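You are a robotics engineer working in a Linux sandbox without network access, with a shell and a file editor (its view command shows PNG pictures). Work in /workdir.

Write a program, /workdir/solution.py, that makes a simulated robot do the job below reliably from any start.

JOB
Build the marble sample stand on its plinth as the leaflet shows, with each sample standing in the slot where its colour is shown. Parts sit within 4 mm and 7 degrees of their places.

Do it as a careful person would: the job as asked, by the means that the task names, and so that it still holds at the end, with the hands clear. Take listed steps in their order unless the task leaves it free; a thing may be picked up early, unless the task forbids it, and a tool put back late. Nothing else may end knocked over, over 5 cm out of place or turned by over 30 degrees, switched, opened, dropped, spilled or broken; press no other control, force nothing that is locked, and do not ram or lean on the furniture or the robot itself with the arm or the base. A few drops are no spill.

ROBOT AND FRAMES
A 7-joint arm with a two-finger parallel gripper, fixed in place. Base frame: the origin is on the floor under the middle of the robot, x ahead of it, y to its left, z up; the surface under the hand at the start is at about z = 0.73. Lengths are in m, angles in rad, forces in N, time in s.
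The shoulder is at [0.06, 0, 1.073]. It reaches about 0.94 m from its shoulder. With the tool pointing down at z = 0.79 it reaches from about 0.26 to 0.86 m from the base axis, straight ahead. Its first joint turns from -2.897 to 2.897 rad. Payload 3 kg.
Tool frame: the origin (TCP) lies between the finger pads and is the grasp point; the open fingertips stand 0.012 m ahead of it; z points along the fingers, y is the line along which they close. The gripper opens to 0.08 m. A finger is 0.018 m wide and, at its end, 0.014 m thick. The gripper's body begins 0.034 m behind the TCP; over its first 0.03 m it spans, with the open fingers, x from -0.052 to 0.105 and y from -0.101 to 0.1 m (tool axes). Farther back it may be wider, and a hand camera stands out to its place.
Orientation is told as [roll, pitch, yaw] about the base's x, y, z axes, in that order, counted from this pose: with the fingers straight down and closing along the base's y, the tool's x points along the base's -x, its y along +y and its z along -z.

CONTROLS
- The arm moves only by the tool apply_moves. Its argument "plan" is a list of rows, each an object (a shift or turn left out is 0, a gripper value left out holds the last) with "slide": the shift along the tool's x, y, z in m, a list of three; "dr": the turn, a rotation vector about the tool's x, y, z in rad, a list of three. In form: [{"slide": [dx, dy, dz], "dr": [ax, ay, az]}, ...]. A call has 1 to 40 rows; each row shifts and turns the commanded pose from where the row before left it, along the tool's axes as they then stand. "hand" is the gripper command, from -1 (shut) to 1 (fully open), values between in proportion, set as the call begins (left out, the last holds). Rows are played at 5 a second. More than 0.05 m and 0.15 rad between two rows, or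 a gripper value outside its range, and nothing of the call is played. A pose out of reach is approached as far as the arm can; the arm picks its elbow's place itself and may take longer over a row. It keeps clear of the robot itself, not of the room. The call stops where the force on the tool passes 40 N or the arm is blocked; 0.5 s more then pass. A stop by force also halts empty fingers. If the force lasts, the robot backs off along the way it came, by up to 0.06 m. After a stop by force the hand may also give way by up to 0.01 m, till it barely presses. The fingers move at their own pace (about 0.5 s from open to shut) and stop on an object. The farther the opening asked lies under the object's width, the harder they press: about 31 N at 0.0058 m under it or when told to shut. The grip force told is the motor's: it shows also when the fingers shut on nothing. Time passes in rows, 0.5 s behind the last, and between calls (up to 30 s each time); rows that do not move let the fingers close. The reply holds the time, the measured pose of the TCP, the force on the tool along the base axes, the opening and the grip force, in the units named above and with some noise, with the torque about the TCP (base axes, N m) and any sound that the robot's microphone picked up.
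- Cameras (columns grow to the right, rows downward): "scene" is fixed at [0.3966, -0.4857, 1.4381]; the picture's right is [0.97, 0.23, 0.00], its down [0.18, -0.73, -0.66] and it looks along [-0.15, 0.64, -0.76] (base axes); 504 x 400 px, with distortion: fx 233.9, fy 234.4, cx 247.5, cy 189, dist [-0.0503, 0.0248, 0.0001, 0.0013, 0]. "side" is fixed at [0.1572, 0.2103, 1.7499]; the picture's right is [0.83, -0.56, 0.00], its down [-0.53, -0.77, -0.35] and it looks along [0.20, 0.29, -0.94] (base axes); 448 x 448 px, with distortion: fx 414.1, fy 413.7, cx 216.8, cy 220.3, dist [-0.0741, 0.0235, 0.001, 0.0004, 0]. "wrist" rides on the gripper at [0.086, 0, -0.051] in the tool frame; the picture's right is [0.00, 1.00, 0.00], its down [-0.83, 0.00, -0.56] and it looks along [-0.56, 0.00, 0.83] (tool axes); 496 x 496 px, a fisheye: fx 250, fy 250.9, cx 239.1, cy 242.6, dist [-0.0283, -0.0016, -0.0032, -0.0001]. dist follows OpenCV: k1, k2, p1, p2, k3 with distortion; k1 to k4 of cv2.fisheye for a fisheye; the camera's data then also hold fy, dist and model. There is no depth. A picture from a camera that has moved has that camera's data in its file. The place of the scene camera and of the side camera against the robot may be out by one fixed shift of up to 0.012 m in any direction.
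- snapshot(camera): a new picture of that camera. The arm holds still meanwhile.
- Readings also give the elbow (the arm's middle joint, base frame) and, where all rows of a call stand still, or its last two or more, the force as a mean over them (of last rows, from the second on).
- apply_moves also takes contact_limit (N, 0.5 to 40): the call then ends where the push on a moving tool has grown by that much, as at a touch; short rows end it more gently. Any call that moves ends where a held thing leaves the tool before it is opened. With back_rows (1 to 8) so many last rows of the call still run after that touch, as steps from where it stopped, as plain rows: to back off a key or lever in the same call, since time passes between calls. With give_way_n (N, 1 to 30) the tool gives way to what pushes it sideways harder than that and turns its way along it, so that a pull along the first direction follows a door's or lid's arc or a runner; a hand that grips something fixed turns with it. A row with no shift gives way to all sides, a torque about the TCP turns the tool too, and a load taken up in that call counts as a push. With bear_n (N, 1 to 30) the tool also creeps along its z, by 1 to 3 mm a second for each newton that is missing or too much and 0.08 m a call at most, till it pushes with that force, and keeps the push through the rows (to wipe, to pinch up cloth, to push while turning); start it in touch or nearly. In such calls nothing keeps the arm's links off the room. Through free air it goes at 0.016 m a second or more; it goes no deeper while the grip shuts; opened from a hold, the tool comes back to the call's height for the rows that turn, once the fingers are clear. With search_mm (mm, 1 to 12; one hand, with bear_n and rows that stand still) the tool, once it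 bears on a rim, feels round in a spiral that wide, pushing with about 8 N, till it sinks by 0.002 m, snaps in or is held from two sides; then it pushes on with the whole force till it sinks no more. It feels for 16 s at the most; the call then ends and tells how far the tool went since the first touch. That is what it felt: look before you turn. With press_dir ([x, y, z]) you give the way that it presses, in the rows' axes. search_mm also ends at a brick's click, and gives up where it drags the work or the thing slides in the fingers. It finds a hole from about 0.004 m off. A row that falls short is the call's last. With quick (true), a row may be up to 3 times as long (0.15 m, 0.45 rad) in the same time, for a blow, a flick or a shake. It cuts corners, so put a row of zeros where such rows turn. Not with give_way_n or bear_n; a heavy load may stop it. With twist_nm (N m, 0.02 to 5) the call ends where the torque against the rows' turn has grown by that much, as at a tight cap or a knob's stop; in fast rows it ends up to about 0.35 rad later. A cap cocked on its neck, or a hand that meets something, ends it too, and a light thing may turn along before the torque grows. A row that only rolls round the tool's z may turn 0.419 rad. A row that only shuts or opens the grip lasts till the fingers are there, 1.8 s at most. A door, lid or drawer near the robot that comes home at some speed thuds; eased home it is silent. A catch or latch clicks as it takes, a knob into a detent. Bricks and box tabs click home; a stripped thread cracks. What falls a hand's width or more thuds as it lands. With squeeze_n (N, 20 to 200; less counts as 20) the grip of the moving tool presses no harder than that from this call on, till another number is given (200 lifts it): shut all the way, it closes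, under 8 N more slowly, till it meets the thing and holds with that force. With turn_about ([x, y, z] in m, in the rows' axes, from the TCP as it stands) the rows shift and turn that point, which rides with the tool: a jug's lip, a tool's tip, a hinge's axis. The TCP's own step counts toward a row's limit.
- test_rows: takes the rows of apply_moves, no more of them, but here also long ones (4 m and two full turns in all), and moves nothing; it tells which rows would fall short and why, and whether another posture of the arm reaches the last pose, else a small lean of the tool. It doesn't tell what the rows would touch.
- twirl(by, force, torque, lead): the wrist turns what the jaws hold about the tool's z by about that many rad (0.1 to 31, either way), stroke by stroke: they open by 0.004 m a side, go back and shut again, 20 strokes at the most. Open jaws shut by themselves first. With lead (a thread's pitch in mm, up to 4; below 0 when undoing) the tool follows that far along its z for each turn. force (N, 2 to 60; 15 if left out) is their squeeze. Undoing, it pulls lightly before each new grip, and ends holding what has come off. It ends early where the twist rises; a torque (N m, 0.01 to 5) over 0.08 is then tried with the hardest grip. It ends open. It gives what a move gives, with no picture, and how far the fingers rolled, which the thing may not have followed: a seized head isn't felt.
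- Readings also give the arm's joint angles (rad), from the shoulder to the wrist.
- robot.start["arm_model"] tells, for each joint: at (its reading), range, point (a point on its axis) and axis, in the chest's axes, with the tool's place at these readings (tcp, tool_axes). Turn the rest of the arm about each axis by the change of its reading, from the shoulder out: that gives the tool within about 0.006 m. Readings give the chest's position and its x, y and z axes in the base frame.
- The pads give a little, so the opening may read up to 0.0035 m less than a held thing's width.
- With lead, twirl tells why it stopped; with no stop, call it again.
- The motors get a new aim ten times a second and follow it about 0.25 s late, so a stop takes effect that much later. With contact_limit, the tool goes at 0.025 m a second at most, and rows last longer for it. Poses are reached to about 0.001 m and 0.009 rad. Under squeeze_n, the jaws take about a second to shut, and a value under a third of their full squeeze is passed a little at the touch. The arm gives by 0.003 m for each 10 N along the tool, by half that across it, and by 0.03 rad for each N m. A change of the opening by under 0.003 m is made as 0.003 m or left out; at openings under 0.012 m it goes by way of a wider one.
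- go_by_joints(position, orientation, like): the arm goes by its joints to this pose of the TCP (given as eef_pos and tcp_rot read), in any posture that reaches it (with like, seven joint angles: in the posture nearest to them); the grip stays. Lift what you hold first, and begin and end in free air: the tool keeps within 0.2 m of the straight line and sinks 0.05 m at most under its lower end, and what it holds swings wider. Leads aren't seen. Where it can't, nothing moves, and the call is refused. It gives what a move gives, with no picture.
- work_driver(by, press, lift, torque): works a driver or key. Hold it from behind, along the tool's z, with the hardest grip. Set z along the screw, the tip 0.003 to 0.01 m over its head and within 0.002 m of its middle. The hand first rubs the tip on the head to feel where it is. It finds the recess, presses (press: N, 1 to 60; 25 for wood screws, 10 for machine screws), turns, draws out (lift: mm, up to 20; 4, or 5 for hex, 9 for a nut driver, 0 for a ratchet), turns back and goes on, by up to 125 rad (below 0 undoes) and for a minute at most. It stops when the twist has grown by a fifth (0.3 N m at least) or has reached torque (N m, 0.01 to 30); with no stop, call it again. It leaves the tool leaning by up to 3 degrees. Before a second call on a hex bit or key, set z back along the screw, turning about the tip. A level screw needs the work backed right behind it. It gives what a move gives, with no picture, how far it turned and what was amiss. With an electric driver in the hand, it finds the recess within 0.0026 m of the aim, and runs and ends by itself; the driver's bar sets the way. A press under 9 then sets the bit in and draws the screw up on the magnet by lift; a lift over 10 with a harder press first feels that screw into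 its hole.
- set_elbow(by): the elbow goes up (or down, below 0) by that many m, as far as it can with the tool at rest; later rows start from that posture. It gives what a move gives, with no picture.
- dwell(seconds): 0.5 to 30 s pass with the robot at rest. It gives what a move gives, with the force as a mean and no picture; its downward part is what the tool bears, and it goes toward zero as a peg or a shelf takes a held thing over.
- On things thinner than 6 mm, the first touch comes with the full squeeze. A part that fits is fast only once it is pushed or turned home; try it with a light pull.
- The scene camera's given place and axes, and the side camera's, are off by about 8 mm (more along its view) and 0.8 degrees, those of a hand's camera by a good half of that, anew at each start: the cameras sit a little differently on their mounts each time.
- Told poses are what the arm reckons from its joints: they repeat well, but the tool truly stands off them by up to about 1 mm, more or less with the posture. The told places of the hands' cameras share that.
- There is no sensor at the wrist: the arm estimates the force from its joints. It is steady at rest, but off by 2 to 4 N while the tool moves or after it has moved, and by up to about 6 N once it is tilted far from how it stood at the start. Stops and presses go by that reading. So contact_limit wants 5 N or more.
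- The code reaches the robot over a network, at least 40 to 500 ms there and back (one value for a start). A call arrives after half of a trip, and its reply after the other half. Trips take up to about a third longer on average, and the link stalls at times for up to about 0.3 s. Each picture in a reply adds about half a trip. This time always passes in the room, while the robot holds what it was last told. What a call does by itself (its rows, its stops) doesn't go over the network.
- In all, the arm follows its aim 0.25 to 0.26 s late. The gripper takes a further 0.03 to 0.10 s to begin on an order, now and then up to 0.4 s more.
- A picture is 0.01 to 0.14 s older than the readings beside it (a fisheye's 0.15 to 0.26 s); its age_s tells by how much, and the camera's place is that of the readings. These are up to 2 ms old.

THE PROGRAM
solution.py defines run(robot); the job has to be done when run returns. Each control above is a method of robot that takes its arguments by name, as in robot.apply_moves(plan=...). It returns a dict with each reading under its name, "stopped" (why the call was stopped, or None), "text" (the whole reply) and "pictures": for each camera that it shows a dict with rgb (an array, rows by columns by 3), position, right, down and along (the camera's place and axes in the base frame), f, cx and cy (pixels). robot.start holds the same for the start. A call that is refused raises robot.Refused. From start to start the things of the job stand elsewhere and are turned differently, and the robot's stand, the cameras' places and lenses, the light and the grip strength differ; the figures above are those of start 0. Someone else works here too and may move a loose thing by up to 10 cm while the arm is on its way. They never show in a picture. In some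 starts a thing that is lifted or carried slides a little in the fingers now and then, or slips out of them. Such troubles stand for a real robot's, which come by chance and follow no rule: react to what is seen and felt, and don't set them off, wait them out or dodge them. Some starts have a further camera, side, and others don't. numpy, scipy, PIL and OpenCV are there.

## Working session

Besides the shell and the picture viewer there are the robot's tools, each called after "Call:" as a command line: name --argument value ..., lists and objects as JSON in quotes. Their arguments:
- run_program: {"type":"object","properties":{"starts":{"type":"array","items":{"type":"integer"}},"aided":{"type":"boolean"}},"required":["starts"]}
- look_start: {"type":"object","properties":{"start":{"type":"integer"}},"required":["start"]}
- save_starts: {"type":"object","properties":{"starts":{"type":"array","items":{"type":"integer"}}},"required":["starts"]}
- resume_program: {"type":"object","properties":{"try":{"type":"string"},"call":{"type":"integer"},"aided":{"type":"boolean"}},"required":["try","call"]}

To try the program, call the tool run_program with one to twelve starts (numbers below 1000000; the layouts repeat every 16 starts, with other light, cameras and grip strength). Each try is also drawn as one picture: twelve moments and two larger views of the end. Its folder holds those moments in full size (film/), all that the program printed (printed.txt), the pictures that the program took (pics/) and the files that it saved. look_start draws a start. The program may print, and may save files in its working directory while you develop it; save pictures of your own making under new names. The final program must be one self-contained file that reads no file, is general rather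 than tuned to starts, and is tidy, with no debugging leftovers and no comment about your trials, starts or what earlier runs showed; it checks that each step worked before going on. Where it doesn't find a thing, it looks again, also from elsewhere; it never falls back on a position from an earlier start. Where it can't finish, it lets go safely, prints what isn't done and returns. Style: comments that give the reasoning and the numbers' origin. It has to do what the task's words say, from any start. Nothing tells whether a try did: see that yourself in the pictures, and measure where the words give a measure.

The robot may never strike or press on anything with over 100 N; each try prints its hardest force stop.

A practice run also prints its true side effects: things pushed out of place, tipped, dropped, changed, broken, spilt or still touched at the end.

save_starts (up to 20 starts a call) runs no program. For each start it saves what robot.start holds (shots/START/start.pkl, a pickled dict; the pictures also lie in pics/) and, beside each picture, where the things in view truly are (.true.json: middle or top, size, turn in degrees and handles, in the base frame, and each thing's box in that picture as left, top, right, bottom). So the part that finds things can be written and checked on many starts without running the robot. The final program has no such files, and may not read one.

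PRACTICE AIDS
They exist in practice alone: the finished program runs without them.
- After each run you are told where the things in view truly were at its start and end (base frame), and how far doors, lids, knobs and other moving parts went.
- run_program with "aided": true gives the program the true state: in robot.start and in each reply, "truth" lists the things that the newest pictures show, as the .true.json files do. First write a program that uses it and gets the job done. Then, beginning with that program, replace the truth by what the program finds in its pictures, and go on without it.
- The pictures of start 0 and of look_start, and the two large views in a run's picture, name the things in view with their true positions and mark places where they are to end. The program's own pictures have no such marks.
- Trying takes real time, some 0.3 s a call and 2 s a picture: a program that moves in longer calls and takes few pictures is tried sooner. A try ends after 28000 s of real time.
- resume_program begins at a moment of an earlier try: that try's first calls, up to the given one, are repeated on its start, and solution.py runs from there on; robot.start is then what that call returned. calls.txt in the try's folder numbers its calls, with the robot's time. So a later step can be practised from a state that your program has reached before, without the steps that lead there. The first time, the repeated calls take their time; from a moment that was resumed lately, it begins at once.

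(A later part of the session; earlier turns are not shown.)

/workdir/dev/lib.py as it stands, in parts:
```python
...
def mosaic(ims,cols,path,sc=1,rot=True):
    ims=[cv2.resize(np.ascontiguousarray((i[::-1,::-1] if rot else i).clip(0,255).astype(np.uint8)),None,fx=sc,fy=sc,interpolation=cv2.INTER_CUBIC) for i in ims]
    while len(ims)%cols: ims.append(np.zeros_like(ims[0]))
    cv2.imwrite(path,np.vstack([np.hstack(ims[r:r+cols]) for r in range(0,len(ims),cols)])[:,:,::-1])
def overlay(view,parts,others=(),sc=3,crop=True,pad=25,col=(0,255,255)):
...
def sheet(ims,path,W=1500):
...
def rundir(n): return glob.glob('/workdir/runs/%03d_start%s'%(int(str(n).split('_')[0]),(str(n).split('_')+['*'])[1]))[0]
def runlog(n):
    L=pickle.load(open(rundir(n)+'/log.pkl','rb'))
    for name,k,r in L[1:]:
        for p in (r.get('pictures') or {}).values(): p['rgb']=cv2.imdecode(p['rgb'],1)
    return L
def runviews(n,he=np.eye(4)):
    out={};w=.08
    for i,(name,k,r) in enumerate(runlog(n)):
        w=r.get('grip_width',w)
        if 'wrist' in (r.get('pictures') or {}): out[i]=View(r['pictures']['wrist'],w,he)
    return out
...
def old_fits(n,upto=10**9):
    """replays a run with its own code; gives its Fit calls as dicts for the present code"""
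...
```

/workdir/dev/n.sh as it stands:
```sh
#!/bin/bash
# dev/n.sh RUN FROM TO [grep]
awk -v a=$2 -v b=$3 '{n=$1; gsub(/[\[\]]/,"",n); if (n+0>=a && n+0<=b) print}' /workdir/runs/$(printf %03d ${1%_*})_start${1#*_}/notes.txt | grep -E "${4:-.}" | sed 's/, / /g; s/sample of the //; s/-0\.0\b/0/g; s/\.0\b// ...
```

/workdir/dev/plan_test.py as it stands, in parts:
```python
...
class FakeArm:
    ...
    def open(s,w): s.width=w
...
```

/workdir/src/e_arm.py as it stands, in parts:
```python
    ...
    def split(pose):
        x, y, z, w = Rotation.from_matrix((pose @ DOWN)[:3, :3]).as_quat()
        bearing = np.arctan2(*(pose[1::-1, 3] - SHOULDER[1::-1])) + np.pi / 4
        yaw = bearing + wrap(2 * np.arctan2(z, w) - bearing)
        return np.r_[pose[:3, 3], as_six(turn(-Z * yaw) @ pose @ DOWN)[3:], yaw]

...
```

View /workdir/runs/012_start20/film.png

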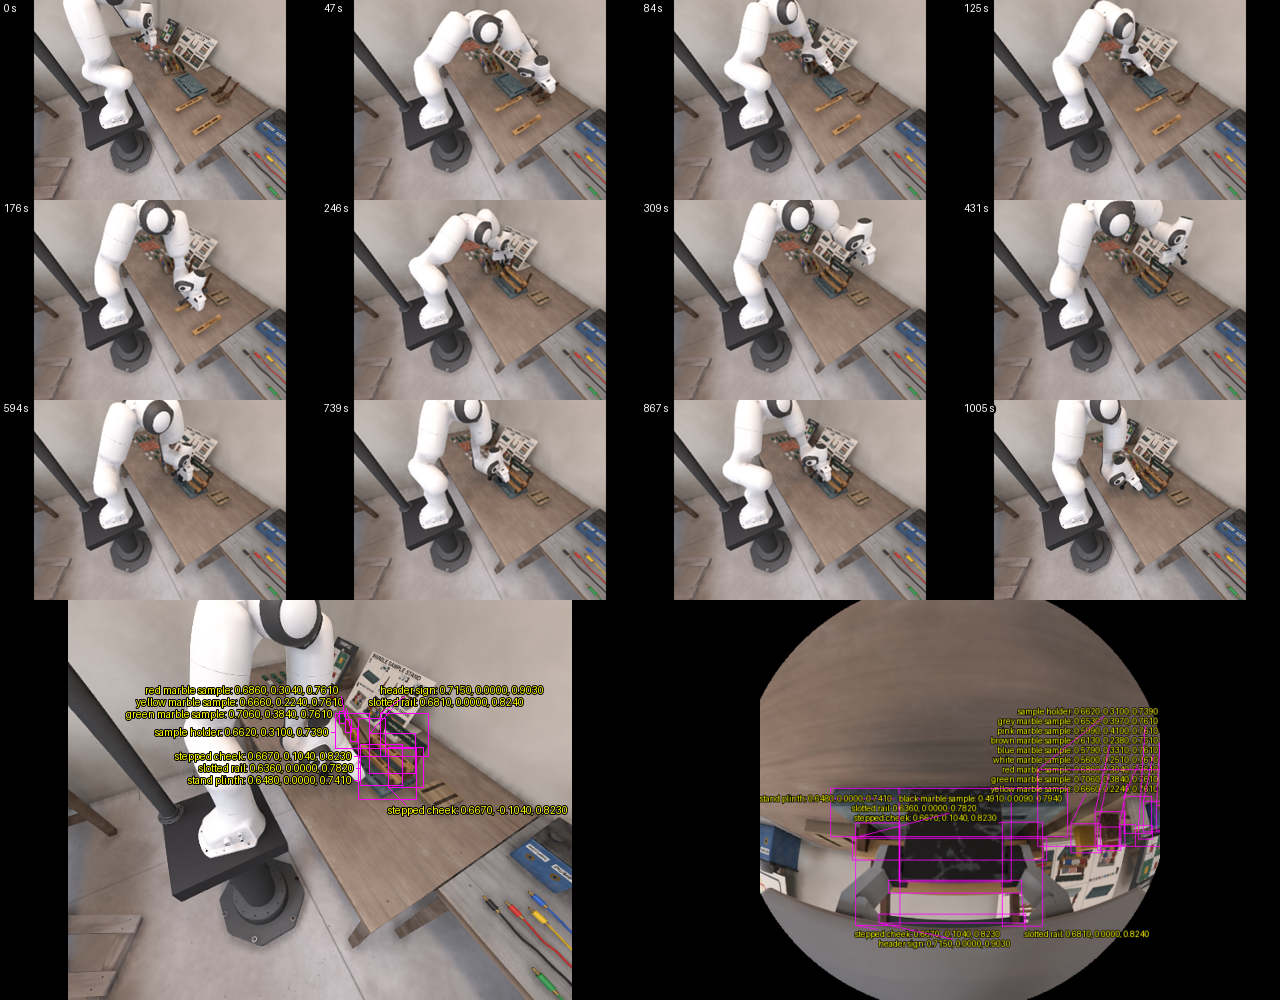

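```bash
cd /workdir && cat > /tmp/t.py <<'E'
exec(open('/workdir/dev/lib.py').read())
L=runlog('12_20')
for i,(n,k,r) in enumerate(L):
    if i in (312,321,328,337,408,660,665,672) and 'truth' in r:
        print(i,[ (t['name'],t['centre']) for t in r['truth'] if 'black' in t['name']])
print(L[312][2]['truth'][0])
E
python /tmp/t.py; dev/n.sh 12_20 14 100 | head -120
```

```text
312 [('black marble sample', [0.589, 0.062, 0.765])]
321 [('black marble sample', [0.59, 0.062, 0.765])]
328 [('black marble sample', [0.588, 0.061, 0.777])]
337 [('black marble sample', [0.591, 0.062, 0.765])]
408 [('black marble sample', [0.589, 0.062, 0.765])]
660 [('black marble sample', [0.589, 0.062, 0.765])]
665 [('black marble sample', [0.589, 0.062, 0.765])]
672 [('black marble sample', [0.589, 0.062, 0.765])]
{'name': 'stepped cheek', 'centre': [0.667, 0.104, 0.823], 'size': [0.012, 0.112, 0.174], 'yaw': -90.0, 'tilt': 0, 'foot_top_z': [0.736, 0.91]}
[16] calib 8 [0.1 5.2 -5.65 -0.53 -0.14 0.04] [647.3 0.99 753.42] 0.62
[16] kit rack 0.92 0.66 0.65 [661.45 310.76 749.33 0 0 -104]
[16] kit rack 0.67 0.49 0.47 [714.97 297.56 748.76 0 0 -104]
[16] kit rack 0.68 0.44 0.42 [608.1 324.22 748.96 0 0 -103.99]
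[16] kit rack 0.66 0.3 0.29 [627.2 599.38 750.61 0 0 -92.42]
[16] kit rack 0.66 0.29 0.26 [625.82 492.79 751.52 0 0 -88.43]
[16] kit cheeks' holder 0.61 0.71 0.63 [757.72 -223.65 755.13 0 0 -93.88]
[16] kit cheeks' holder 0.49 0.44 0.36 [742.48 -223.14 754.06 0 0 -94.05]
[16] kit cheeks' holder 0.4 0.43 0.35 [780.88 -225.03 758.54 0 0 -95.06]
[16] kit cheeks' holder 0.34 0.36 0.3 [762.37 -157.78 754.99 0 0 -94.02]
[16] kit cheeks' holder 0.44 0.26 0.23 [694.21 -212.03 755.45 0 0 -99.27]
[16] kit leaflet 0.84 0.83 0.8 [831.33 327.14 735.09 0 0 -88.21]
[16] kit leaflet 0.57 0.83 0.8 [831.34 327.13 735.08 0 0 -88.2]
[16] kit leaflet 0.57 0.5 0.37 [1041.32 -51.52 734.87 0 0 -90.08]
[16] kit leaflet 0.56 0.4 0.3 [836.72 182.98 734.05 0 0 -88.41]
[16] kit leaflet 0.56 0.36 0.22 [1043.32 -382.44 733.75 0 0 -90.05]
[16] kit rail 0.58 0.94 0.94 [511.09 -349.77 755.16 0 0 1.3]
[16] kit rail 0.45 0.93 0.94 [511.09 -349.77 755.16 0 0 1.3]
[16] kit rail 0.59 0.86 0.86 [512.25 -160.71 755.24 0 0 1.81]
[16] kit rail 0.47 0.86 0.86 [512.24 -160.71 755.24 0 0 1.81]
[16] kit rail 0.48 0.63 0.51 [574.1 -158.71 755.29 0 0 1.85]
[16] colours [4 8 6 7 2 1 5 0 3] 0.17
[16] grip left cheek 0 [0 2 70 23.51 -23.51 87.75] 0 0 [0.56 -0.29] False
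[20] follow cheeks' holder [-0.72 0 1.11 -0.11 -0.11 -0.3] 0.69 0.61 235
[20] refit left cheek [-0.11 0.04 -0.09 0.01 0.08 -0.03] 0.79 0.72 72
[20] colour 0.81
[22] at grip [0.24 -0.29 0.08 -0.03 0.15 -0.08]
[23] closed 11.8 [0.2 -2.6 -1.7]
[26] centre [-0.22 1.03 -0.24 0.02 -0.2 0.14] 0.77
[26] hold [-0.21 0 -0.25 0.02 -0.21 0.14] 0.87 0.76 48 far [0.34 -0.14 -0.25] 0.76
[28] hold [0 -0.02 0.04 0.05 -0.27 0.2] 0.89 0.73 48 far [-0.48 -0.45 -0.22] 0.85
[28] follow plinth [-0.35 -0.24 0.34 0.08 0.05 -0.05] 0.92 0.92 89
[30] hold [0.03 -0.02 0.07 -0.04 -0.13 0.01] 0.84 0.75 48 far [-0.61 -0.21 -0.52] 0.82
[30] follow plinth [-0.04 0.2 0.18 0.07 0.07 0.03] 0.86 0.84 86
[30] off [0.36 0.61 0.24] [0.52 0.63]
[32] hold [0.36 0.01 0.18 -0.1 -0.01 -0.05] 0.85 0.74 48 far [-0.09 0 -0.12] 0.83
[32] follow plinth [-0.15 -0.01 0.02 -0.18 -0.09 0.04] 0.88 0.87 86
[32] off [0.03 -0.23 0.16] [0.32 0.28]
[34] hold [0.73 0.04 -0.08 -0.18 0.21 -0.09] 0.85 0.73 46 far [1.64 0.18 0.37] 0.73
[34] follow plinth [-0.02 0.25 0.26 0.09 -0.01 0.12] 0.89 0.89 84
[34] down True [15.62 15.27 15.58 15.23] [0 0] [0.9 -2.4 -2.3]
[37] hold [0.75 0 0.09 -0.08 0.11 -0.03] 0.83 0.72 48 far [1.76 0.23 0.23] 0.72
[37] follow plinth [-0.01 -0.41 -0.4 -0.11 0.01 -0.1] 0.88 0.87 88
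[37] off [-0.17 -0.5 0.23] [0.46 0.54]
[39] hold [0.57 -0.01 0.12 -0.05 0.18 -0.02] 0.78 0.64 48 far [1.9 0.26 0.19] 0.68
[39] follow plinth [0.12 -0.01 -0.14 0.17 0.07 -0.05] 0.88 0.87 86
[39] off [-0.13 0.08 0.14] [0.21 0.1]
[41] hold [0.84 0.02 -0.32 -0.12 0.22 -0.11] 0.85 0.79 46 far [2.6 0.95 0.56] 0.53
[41] follow plinth [-0.15 0.15 0.18 -0.13 -0.11 0.13] 0.89 0.88 83
[41] down True [15.51 15.51 15.52 15.52] [0 1] [1 -2.3 -2.4]
[44] hold [0.72 0.03 -0.33 -0.12 0.19 -0.14] 0.77 0.69 48 far [2.8 0.94 0.44] 0.53
[44] follow plinth [0.04 -0.2 0.07 -0.05 0.03 -0.1] 0.9 0.9 84
[44] off [-0.39 -0.26 -0.24] [0.64 0.29]
[46] hold [0.72 0.03 -0.3 -0.12 0.17 -0.13] 0.79 0.69 48 far [2.44 0.85 0.39] 0.55
[46] follow plinth [-0.11 0.35 0.13 0.03 0.04 0] 0.88 0.88 86
[46] off [-0.1 -0.49 -0.33] [0.28 0.52]
[48] hold [0.7 0.03 -0.4 -0.13 0.22 -0.14] 0.81 0.68 48 far [2.26 0.86 0.37] 0.49
[48] follow plinth [0.35 0 -0.07 0 -0.03 0.02] 0.88 0.88 89
[48] off [0.06 -0.68 0.21] [0.16 0.7]
[50] hold [0.8 0.02 -0.24 -0.04 0.14 -0.06] 0.83 0.7 48 far [0.91 -0.34 -0.02] 0.63
[50] follow plinth [-0.23 -0.12 0 -0.05 0.03 0.02] 0.9 0.9 86
[50] off [0.49 -0.07 -0.33] [0.57 0.09]
[52] hold [0.58 0.04 -0.36 -0.08 0.11 -0.09] 0.78 0.68 48 far [0.75 -0.31 0.16] 0.64
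[52] follow plinth [0.21 -0.15 0.09 0.1 0.04 -0.01] 0.88 0.87 87
[52] off [-0.77 0.1 0.12] [0.81 0.11]
[54] hold [0.51 0.04 -0.49 -0.11 0.21 -0.16] 0.8 0.71 48 far [2.14 0.89 0.54] 0.58
[54] follow plinth [-0.04 -0.01 -0.19 -0.02 -0.02 -0.04] 0.87 0.86 88
[54] off [0.02 -0.46 0.4] [0.14 0.48]
[56] hold [0.71 0.03 -0.48 -0.13 0.26 -0.12] 0.81 0.73 46 far [1.63 -0.16 0.44] 0.58
[56] follow plinth [0.27 -0.01 0.13 0.04 0.05 -0.05] 0.88 0.88 86
[56] down True [15.39 14.74 15.36 14.71] [0 2] [0.2 -1.8 -3.3]
[59] hold [0.85 0.04 -0.43 -0.2 0.36 -0.18] 0.78 0.62 48 far [3.4 0.02 0.11] 0.66
[59] follow plinth [-0.44 0.09 -0.12 0.02 0 0.08] 0.9 0.89 84
[59] off [0.01 -0.6 0.05] [0.05 0.62]
[61] hold [0.68 0 -0.12 -0.07 0.09 -0.1] 0.76 0.53 48 far [1.82 -0.26 -0.08] 0.53
[61] follow plinth [0.02 -0.09 -0.01 -0.05 -0.08 -0.06] 0.88 0.87 83
[61] off [0 0.16 0.5] [0.05 0.18]
[63] hold [0.63 0 -0.48 -0.21 0.13 -0.11] 0.8 0.55 46 far [2.08 -0.54 0.02] 0.54
[63] follow plinth [0.06 0.06 0.09 0.16 0.02 0.02] 0.88 0.88 83
[63] down True [14.24 14.34 14.25 14.34] [0 3] [0.8 -0.7 -0.7]
[66] hold [0.49 0.02 -0.31 -0.07 0.12 -0.09] 0.75 0.54 48 far [1.7 -1.86 -0.28] 0.66
[66] follow plinth [0.29 -0.32 -0.2 -0.09 0.07 -0.04] 0.88 0.87 88
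[66] off [-0.1 -0.48 1.42] [0.16 0.5]
[68] hold [-0.02 -0.01 0 0.02 -0.14 0.01] 0.74 0.62 49 far [-0.17 2.25 0.41] 0.6
[68] follow plinth [-0.17 0.21 0.27 -0.03 0 0.07] 0.87 0.86 85
[68] off [-0.17 0.46 -0.2] [0.3 0.49]
[70] hold [0.04 -0.01 0.04 0.01 -0.11 0.01] 0.77 0.63 50 far [0.39 1.11 -0.43] 0.53
[70] follow plinth [-0.01 -0.05 -0.03 0 0 -0.03] 0.88 0.87 86
[70] off [0.04 0.02 -0.06] [0.1 0.04]
[72] hold [0.27 0.04 -0.06 -0.14 -0.07 -0.19] 0.54 0.43 46 far [-0.02 2.19 5.45] 0.69
[72] follow plinth [-0.06 0.22 0.17 -0.03 -0.06 -0.02] 0.87 0.86 83
[72] down True [18.21 7.81 18.18 7.78] [0 4] [1 -1.8 -2.4]
[75] hold [-0.16 0.01 -0.09 0.05 -0.11 0.05] 0.83 0.66 45 far [0.02 0 0] 0.67
[75] follow plinth [-0.04 -0.13 -0.44 0.08 0.01 0.02] 0.87 0.87 74
[75] off [0.2 -0.71 0.13] [0.27 0.73]
[77] hold [-0.27 0.02 -0.2 0.04 -0.11 0.01] 0.85 0.74 45 far [0.25 0.06 0.07] 0.66
[77] follow plinth [-0.09 0 -0.12 -0.09 -0.06 0.06] 0.86 0.85 74
[77] off [-0.4 0.1 1.04] [0.44 0.12]
[79] hold [-0.18 0.06 -0.11 -0.06 0.11 -0.05] 0.81 0.72 45 far [0.44 0.1 -0.03] 0.65
[79] follow plinth [0.27 0.19 0.14 0.08 0.03 0] 0.86 0.85 75
[79] off [-0.11 -0.49 -0.09] [0.2 0.51]
[81] hold [-0.04 0 -0.03 0.07 -0.15 0.08] 0.8 0.65 45 far [0.41 0.11 -0.05] 0.63
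[81] follow plinth [-0.26 -0.24 0.09 -0.1 -0.02 -0.11] 0.86 0.86 76
[81] off [0.44 0.26 0.36] [0.53 0.29]
[83] hold [-0.13 0 -0.11 0.1 -0.16 0.07] 0.85 0.7 45 far [-0.35 -0.19 -0.08] 0.71
[83] follow plinth [0.17 0.08 0.27 0.08 0.04 0.06] 0.88 0.88 76
[83] off [0.35 -0.28 -0.22] [0.5 0.31]
[85] hold [-0.17 -0.02 0.03 0.1 -0.13 0.11] 0.84 0.69 37 far [-0.62 -0.3 -0.29] 0.74
[85] follow plinth [0.02 -0.04 -0.25 0.02 0.1 -0.09] 0.86 0.85 73
[85] down False [0.18 0.3 0.25 0.38] [0 5] [-2.5 -1.2 2.6]
[88] follow plinth [-0.54 -0.31 -0.01 -0.04 -0.11 0.02] 0.69 0.64 126
[88] refit left cheek [-0.43 0.48 0.11 -0.07 0.05 -0.08] 0.85 0.78 74
[88] colour 0.77 [0.19 0.05 0.17 0.04]
[88] grip right cheek 0 [0 2 70 23.51 -23.51 87.75] 0 0 [0.58 -0.4] False
[92] follow cheeks' holder [-0.07 0.7 -0.37 -0.17 0.16 0.04] 0.66 0.59 187
[92] refit right cheek [0 -0.05 -0.01 0 0 -0.01] 0.79 0.68 75
[92] colour 0.85
[94] at grip [0.33 -0.01 -0.49 -0.08 0.22 0.27]
[95] closed 11.8 [0.6 -2.5 -2.1]
[98] hold [0.08 -0.01 -0.06 -0.12 -0.05 0.05] 0.9 0.81 48 far [0.16 -0.08 -0.06] 0.81
```

```bash
cd /workdir && cat > /tmp/t.py <<'E'
exec(open('/workdir/dev/lib.py').read())
L=runlog('12_20')
for i,(n,k,r) in enumerate(L[:135]):
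    if n=='snapshot' and i>18:
        c=[t for t in r['truth'] if 'cheek' in t['name'] and t['name']!='cheek holder']
        c=[t for t in c if 'stepped' in t['name']]
        p=[t for t in r['truth'] if 'plinth' in t['name']]
        print(i,[(t['centre'],t['yaw'],t['tilt']) for t in c],[(t['centre'][:2],t['yaw']) for t in p])
E
python /tmp/t.py
```

```text
20 [([0.761, -0.191, 0.823], -94.0, 0), ([0.756, -0.257, 0.823], -94.0, 0)] [([0.648, 0.0], -90.0)]
26 [([0.761, -0.19, 0.873], -95.0, 0), ([0.756, -0.257, 0.823], -94.0, 0)] [([0.648, 0.0], -90.0)]
28 [([0.668, 0.104, 0.858], -90.0, 0), ([0.756, -0.257, 0.823], -94.0, 0)] [([0.648, 0.0], -90.0)]
30 [([0.668, 0.104, 0.842], -90.0, 1), ([0.756, -0.257, 0.823], -94.0, 0)] [([0.648, 0.0], -90.0)]
32 [([0.667, 0.104, 0.841], -90.0, 1), ([0.756, -0.257, 0.823], -94.0, 0)] [([0.648, 0.0], -90.0)]
34 [([0.667, 0.104, 0.838], -90.0, 1), ([0.756, -0.257, 0.823], -94.0, 0)] [([0.648, 0.0], -90.0)]
37 [([0.668, 0.104, 0.842], -90.0, 1), ([0.756, -0.257, 0.823], -94.0, 0)] [([0.648, 0.0], -90.0)]
39 [([0.668, 0.104, 0.842], -90.0, 1), ([0.756, -0.257, 0.823], -94.0, 0)] [([0.648, 0.0], -90.0)]
41 [([0.669, 0.104, 0.837], -90.0, 2), ([0.756, -0.257, 0.823], -94.0, 0)] [([0.648, 0.0], -90.0)]
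44 [([0.667, 0.104, 0.841], -90.0, 2), ([0.756, -0.257, 0.823], -94.0, 0)] [([0.648, 0.0], -90.0)]
46 [([0.666, 0.104, 0.841], -90.0, 2), ([0.756, -0.257, 0.823], -94.0, 0)] [([0.648, 0.0], -90.0)]
48 [([0.667, 0.104, 0.841], -90.0, 2), ([0.756, -0.257, 0.823], -94.0, 0)] [([0.648, 0.0], -90.0)]
50 [([0.667, 0.104, 0.841], -90.0, 2), ([0.756, -0.257, 0.823], -94.0, 0)] [([0.648, 0.0], -90.0)]
52 [([0.667, 0.105, 0.841], -90.0, 2), ([0.756, -0.257, 0.823], -94.0, 0)] [([0.648, 0.0], -90.0)]
54 [([0.667, 0.104, 0.841], -90.0, 2), ([0.756, -0.257, 0.823], -94.0, 0)] [([0.648, 0.0], -90.0)]
56 [([0.667, 0.104, 0.837], -90.0, 2), ([0.756, -0.257, 0.823], -94.0, 0)] [([0.648, 0.0], -90.0)]
59 [([0.668, 0.104, 0.841], -90.0, 2), ([0.756, -0.257, 0.823], -94.0, 0)] [([0.648, 0.0], -90.0)]
61 [([0.669, 0.104, 0.842], -90.0, 2), ([0.756, -0.257, 0.823], -94.0, 0)] [([0.648, 0.0], -90.0)]
63 [([0.67, 0.104, 0.836], -90.0, 2), ([0.756, -0.257, 0.823], -94.0, 0)] [([0.648, 0.0], -90.0)]
66 [([0.666, 0.104, 0.841], -90.0, 2), ([0.756, -0.257, 0.823], -94.0, 0)] [([0.648, 0.0], -90.0)]
68 [([0.668, 0.104, 0.839], -90.0, 2), ([0.756, -0.257, 0.823], -94.0, 0)] [([0.648, 0.0], -90.0)]
70 [([0.668, 0.104, 0.84], -90.0, 2), ([0.756, -0.257, 0.823], -94.0, 0)] [([0.648, 0.0], -90.0)]
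72 [([0.669, 0.104, 0.836], -90.0, 6), ([0.756, -0.257, 0.823], -94.0, 0)] [([0.648, 0.0], -90.0)]
75 [([0.668, 0.104, 0.842], -90.0, 1), ([0.756, -0.257, 0.823], -94.0, 0)] [([0.648, 0.0], -90.0)]
77 [([0.668, 0.105, 0.842], -90.0, 0), ([0.756, -0.257, 0.823], -94.0, 0)] [([0.648, 0.0], -90.0)]
79 [([0.667, 0.105, 0.842], -90.0, 0), ([0.756, -0.257, 0.823], -94.0, 0)] [([0.648, 0.0], -90.0)]
81 [([0.668, 0.104, 0.842], -90.0, 0), ([0.756, -0.257, 0.823], -94.0, 0)] [([0.648, 0.0], -90.0)]
83 [([0.668, 0.104, 0.841], -90.0, 1), ([0.756, -0.257, 0.823], -94.0, 0)] [([0.648, 0.0], -90.0)]
85 [([0.669, 0.105, 0.823], -90.0, 0), ([0.756, -0.257, 0.823], -94.0, 0)] [([0.648, 0.0], -90.0)]
88 [([0.668, 0.104, 0.823], -90.0, 0), ([0.756, -0.257, 0.823], -94.0, 0)] [([0.648, 0.0], -90.0)]
92 [([0.668, 0.104, 0.823], -90.0, 0), ([0.756, -0.257, 0.823], -94.0, 0)] [([0.648, 0.0], -90.0)]
98 [([0.668, 0.104, 0.823], -90.0, 0), ([0.757, -0.258, 0.873], -94.0, 0)] [([0.648, 0.0], -90.0)]
100 [([0.668, 0.104, 0.823], -90.0, 0), ([0.666, -0.104, 0.859], -90.0, 0)] [([0.648, 0.0], -90.0)]
102 [([0.668, 0.104, 0.823], -90.0, 0), ([0.667, -0.104, 0.842], -90.0, 0)] [([0.648, 0.0], -90.0)]
104 [([0.668, 0.104, 0.823], -90.0, 0), ([0.667, -0.104, 0.842], -90.0, 0)] [([0.648, 0.0], -90.0)]
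106 [([0.668, 0.104, 0.823], -90.0, 0), ([0.667, -0.104, 0.823], -90.0, 0)] [([0.648, 0.0], -90.0)]
109 [([0.668, 0.104, 0.823], -90.0, 0), ([0.668, -0.104, 0.823], -90.0, 0)] [([0.648, 0.0], -90.0)]
113 [([0.668, 0.104, 0.823], -90.0, 0), ([0.668, -0.104, 0.823], -90.0, 0)] []
118 [([0.668, 0.104, 0.823], -90.0, 0), ([0.668, -0.104, 0.823], -90.0, 0)] []
121 [([0.668, 0.104, 0.823], -90.0, 0), ([0.668, -0.104, 0.823], -90.0, 0)] [([0.648, 0.0], -90.0)]
127 [([0.668, 0.104, 0.823], -90.0, 0), ([0.668, -0.104, 0.823], -90.0, 0)] [([0.648, 0.0], -90.0)]
129 [([0.668, 0.104, 0.823], -90.0, 0), ([0.668, -0.104, 0.823], -90.0, 0)] [([0.648, 0.0], -90.0)]
131 [([0.668, 0.104, 0.823], -90.0, 0), ([0.668, -0.104, 0.823], -90.0, 0)] [([0.648, 0.0], -90.0)]
133 [([0.668, 0.104, 0.823], -90.0, 0), ([0.668, -0.104, 0.823], -90.0, 0)] [([0.648, 0.0], -90.0)]
```

```bash
cd /workdir && cat > /tmp/t.py <<'E'
exec(open('/workdir/dev/lib.py').read())
V=runviews('12_20')
mosaic([V[i].rgb for i in (32,34,41,63,72,85)],3,'/tmp/a.png',1)
E
python /tmp/t.py
```

```text
(no output)
```

View /tmp/a.png

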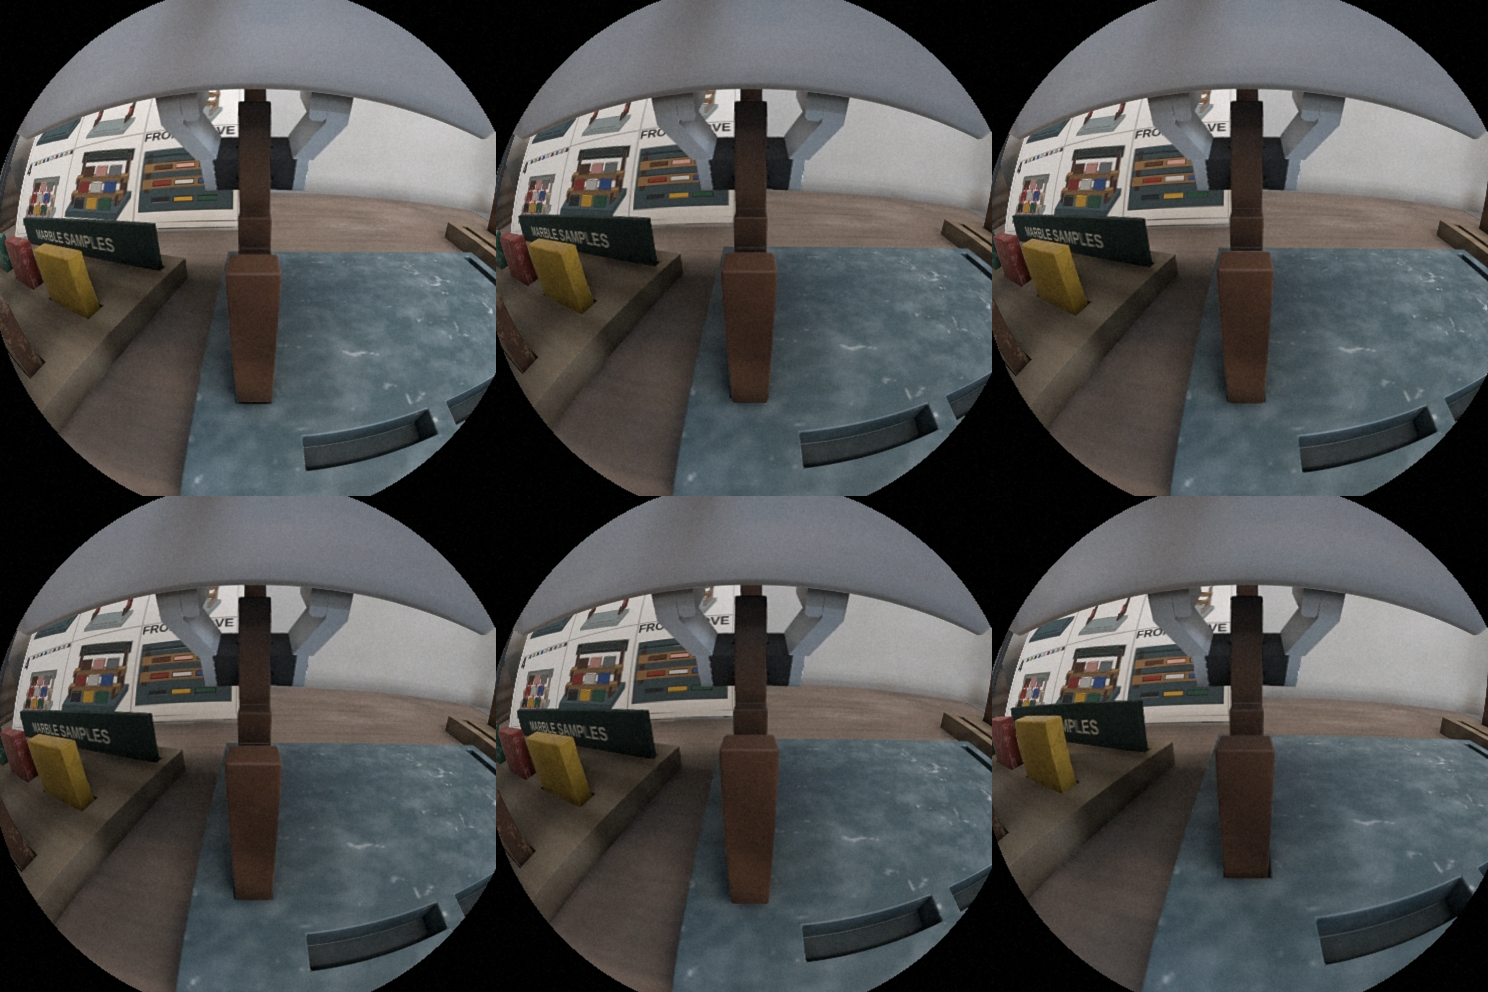

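```bash
cd /workdir && dev/n.sh 12_20 225 296 'grip|down|off|TROUBLE' | head -40; cat > /tmp/t.py <<'E'
exec(open('/workdir/dev/lib.py').read())
L=runlog('12_20')
for i,(n,k,r) in enumerate(L[:300]):
    if n=='snapshot' and i>225:
        print(i,[(t['centre'],t['yaw'],t['tilt']) for t in r['truth'] if 'header' in t['name'] or 'stepped' in t['name']])
# sample: in/blocked against estimated offset
N=[l for l in open(rundir('12_20')+'/notes.txt') if ' off ' in l or ' down ' in l]
D=(0,.6,-.6,1.2,-1.2,0,1.8,-1.8);out=[]
for a,b in zip(N,N[1:]):
    if ' down ' in b and int(b[1:b.index(']')])>300:
        off=eval(a[a.index('off')+4:].split('] [')[0]+']');h=eval(b[b.index('[',2):].split('] [')[0]+']');st=eval('['+b.split('] [')[1]+']')
        out.append((round(off[1]+D[st[1]],2),round(off[0],2),'in' if h[0]<8 else 'BLOCK'))
print(sorted(out))
E
python /tmp/t.py
```

```text
[226] off [0.12 0.12 -0.32] [0.13 0.36]
[228] down False [-2.85 -2.23] [0 0] [1.5 -1.4 0.6]
[231] TROUBLE header it has not stayed in its seat None 11.8
[236] TROUBLE header there is no room to grip it None 80
[242] grip header 0.8 [65 0 36 0 0 180] 0 0 [0.58 -1.65] False
[247] at grip [0.07 0.17 -0.32 -0.11 -0.01 0.15]
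[255] off [0.32 -0.23 0.31] [0.33 0.62]
[257] off [0.03 1.04 -0.54] [0.04 1.96]
[259] off [-0.57 0.34 0.8] [0.58 0.71]
[261] off [0.1 -0.45 0.13] [0.11 1.02]
[263] off [-0.17 0.3 -0.15] [0.18 0.47]
[265] down True [3.14 4.32] [0 0] [-1.3 -1.2 -0.7]
[268] off [0.06 -0.78 0.2] [0.07 1.27]
[270] off [-0.4 0.06 0.04] [0.4 0.5]
[272] off [-0.52 -0.36 0.42] [0.53 0.63]
[274] off [0.18 -0.61 -0.1] [0.19 0.97]
[276] off [0.19 -0.14 -0.13] [0.2 0.72]
[278] off [0.29 -0.19 0.31] [0.3 0.62]
[280] down True [3.92 4.4] [1 0] [3 -0.4 -0.5]
[283] off [2.58 -0.43 2.14] [2.59 0.73]
[285] off [-0.21 -0.12 -0.27] [0.23 0.78]
[287] off [-0.31 0.31 0.39] [0.32 0.46]
[289] off [0.19 -0.2 -0.81] [0.2 0.6]
[291] off [0.09 -0.12 0.27] [0.1 0.36]
[293] down False [-2.24 -3.78] [2 0] [4.5 -1.8 -0.5]
[296] grip left front row 0 [0 0 43.38 7.85 -7.85 89.75] 0 0 [0.55 0.82] False
226 [([0.668, 0.104, 0.823], -90.0, 0), ([0.668, -0.104, 0.823], -90.0, 0), ([0.714, 0.001, 0.935], -90.0, 1)]
228 [([0.668, 0.104, 0.823], -90.0, 0), ([0.668, -0.104, 0.823], -90.0, 0), ([0.714, 0.0, 0.906], -90.0, 1)]
231 [([0.668, 0.104, 0.823], -90.0, 0), ([0.668, -0.104, 0.823], -90.0, 0), ([0.714, 0.0, 0.903], -90.0, 0)]
236 [([0.668, 0.104, 0.823], -90.0, 0), ([0.668, -0.104, 0.823], -90.0, 0), ([0.714, 0.0, 0.903], -90.0, 0)]
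240 [([0.668, 0.104, 0.823], -90.0, 0), ([0.668, -0.104, 0.823], -90.0, 0), ([0.714, 0.0, 0.903], -90.0, 0)]
242 [([0.668, 0.104, 0.823], -90.0, 0), ([0.668, -0.104, 0.823], -90.0, 0), ([0.714, 0.0, 0.903], -90.0, 0)]
245 [([0.668, 0.104, 0.823], -90.0, 0), ([0.668, -0.104, 0.823], -90.0, 0), ([0.714, 0.0, 0.903], -90.0, 0)]
251 [([0.668, 0.104, 0.823], -90.0, 0), ([0.668, -0.104, 0.823], -90.0, 0), ([0.715, 0.0, 0.953], -90.0, 1)]
253 [([0.668, 0.104, 0.823], -90.0, 0), ([0.668, -0.104, 0.823], -90.0, 0), ([0.714, -0.002, 0.954], -90.0, 0)]
255 [([0.668, 0.104, 0.823], -90.0, 0), ([0.668, -0.104, 0.823], -90.0, 0), ([0.714, -0.003, 0.938], -90.0, 0)]
257 [([0.668, 0.104, 0.823], -90.0, 0), ([0.668, -0.104, 0.823], -90.0, 0), ([0.714, -0.002, 0.938], -91.0, 0)]
259 [([0.668, 0.104, 0.823], -90.0, 0), ([0.668, -0.104, 0.823], -90.0, 0), ([0.714, -0.002, 0.939], -90.0, 1)]
261 [([0.668, 0.104, 0.823], -90.0, 0), ([0.668, -0.104, 0.823], -90.0, 0), ([0.713, -0.003, 0.938], -90.0, 0)]
263 [([0.668, 0.104, 0.823], -90.0, 0), ([0.668, -0.104, 0.823], -90.0, 0), ([0.714, -0.002, 0.938], -90.0, 0)]
265 [([0.668, 0.104, 0.823], -90.0, 0), ([0.668, -0.104, 0.823], -90.0, 0), ([0.715, -0.003, 0.915], -90.0, 0)]
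268 [([0.668, 0.105, 0.823], -90.0, 0), ([0.668, -0.104, 0.823], -90.0, 0), ([0.713, -0.003, 0.938], -90.0, 0)]
270 [([0.668, 0.105, 0.823], -90.0, 0), ([0.668, -0.104, 0.823], -90.0, 0), ([0.714, -0.003, 0.938], -90.0, 0)]
272 [([0.668, 0.105, 0.823], -90.0, 0), ([0.668, -0.104, 0.823], -90.0, 0), ([0.713, -0.003, 0.938], -90.0, 0)]
274 [([0.668, 0.105, 0.823], -90.0, 0), ([0.668, -0.104, 0.823], -90.0, 0), ([0.713, -0.003, 0.938], -90.0, 0)]
276 [([0.668, 0.105, 0.823], -90.0, 0), ([0.668, -0.104, 0.823], -90.0, 0), ([0.713, -0.003, 0.938], -91.0, 0)]
278 [([0.668, 0.105, 0.823], -90.0, 0), ([0.668, -0.104, 0.823], -90.0, 0), ([0.714, -0.004, 0.938], -90.0, 1)]
280 [([0.668, 0.104, 0.823], -90.0, 0), ([0.667, -0.104, 0.823], -90.0, 0), ([0.714, -0.004, 0.915], -90.0, 0)]
283 [([0.668, 0.104, 0.823], -90.0, 0), ([0.668, -0.104, 0.823], -90.0, 0), ([0.712, -0.002, 0.938], -90.0, 1)]
285 [([0.668, 0.104, 0.823], -90.0, 0), ([0.668, -0.104, 0.823], -90.0, 0), ([0.713, 0.001, 0.936], -90.0, 0)]
287 [([0.668, 0.104, 0.823], -90.0, 0), ([0.668, -0.104, 0.823], -90.0, 0), ([0.713, 0.001, 0.936], -90.0, 0)]
289 [([0.668, 0.104, 0.823], -90.0, 0), ([0.668, -0.104, 0.823], -90.0, 0), ([0.713, 0.0, 0.936], -90.0, 0)]
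291 [([0.668, 0.104, 0.823], -90.0, 0), ([0.668, -0.104, 0.823], -90.0, 0), ([0.713, 0.0, 0.937], -90.0, 0)]
293 [([0.667, 0.105, 0.823], -90.0, 0), ([0.667, -0.104, 0.823], -90.0, 0), ([0.713, 0.0, 0.907], -90.0, 0)]
296 [([0.667, 0.104, 0.823], -90.0, 0), ([0.668, -0.104, 0.823], -90.0, 0), ([0.715, 0.0, 0.903], -90.0, 0)]
[(-2.02, -0.02, 'BLOCK'), (-1.84, 0.14, 'BLOCK'), (-1.72, -0.06, 'BLOCK'), (-1.71, -0.25, 'BLOCK'), (-1.58, -0.04, 'BLOCK'), (-1.57, -0.3, 'BLOCK'), (-1.5, -0.28, 'BLOCK'), (-1.22, 0.18, 'BLOCK'), (-1.15, -0.14, 'in'), (-1.04, 0.1, 'BLOCK'), (-0.8, -0.14, 'BLOCK'), (-0.56, 0.22, 'BLOCK'), (-0.53, -0.02, 'BLOCK'), (-0.5, 0.01, 'in'), (-0.29, 0.18, 'BLOCK'), (-0.21, 0.18, 'BLOCK'), (-0.2, 0.21, 'in'), (-0.14, -0.22, 'BLOCK'), (-0.14, 0.44, 'in'), (0.08, -0.13, 'in'), (0.1, -0.22, 'BLOCK'), (0.14, -0.33, 'in'), (0.18, 0.01, 'in'), (0.26, -0.31, 'in'), (0.26, 0.16, 'in'), (0.39, 0.11, 'in'), (0.43, -0.15, 'in'), (0.45, 0.18, 'in'), (0.57, 0.11, 'in'), (0.83, -0.23, 'in'), (1.14, -0.25, 'in'), (1.16, -0.27, 'in'), (1.24, -0.08, 'in'), (1.3, -0.19, 'in'), (1.33, 0.08, 'in'), (1.54, 0.31, 'in'), (1.68, 0.16, 'in'), (1.73, -0.02, 'in'), (1.73, 0.03, 'in'), (1.8, -0.27, 'in')]
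```

```bash
cd /workdir && cat > /tmp/t.py <<'E'
exec(open('/workdir/dev/lib.py').read())
F=old_fits('12_20')
pick=[f for f in F if f['who'][:2]==['fit','measure'] and f['i'] in (263,310,312,408,660,32)]
seen=set();ims=[]
for f in pick:
    if f['i'] in seen: continue
    seen.add(f['i']);a=f['args']
    ims.append(overlay(a['views'][0],[(s,f['move']@p) for s,p in a['parts']],a['others'],sc=3,pad=22))
sheet(ims,'/tmp/a.png',1700)
E
time python /tmp/t.py
```

```text
end 703 Trouble('the arm fell short of its aim')
real	1m58.230s
user	1m43.372s
sys	0m3.314s
```

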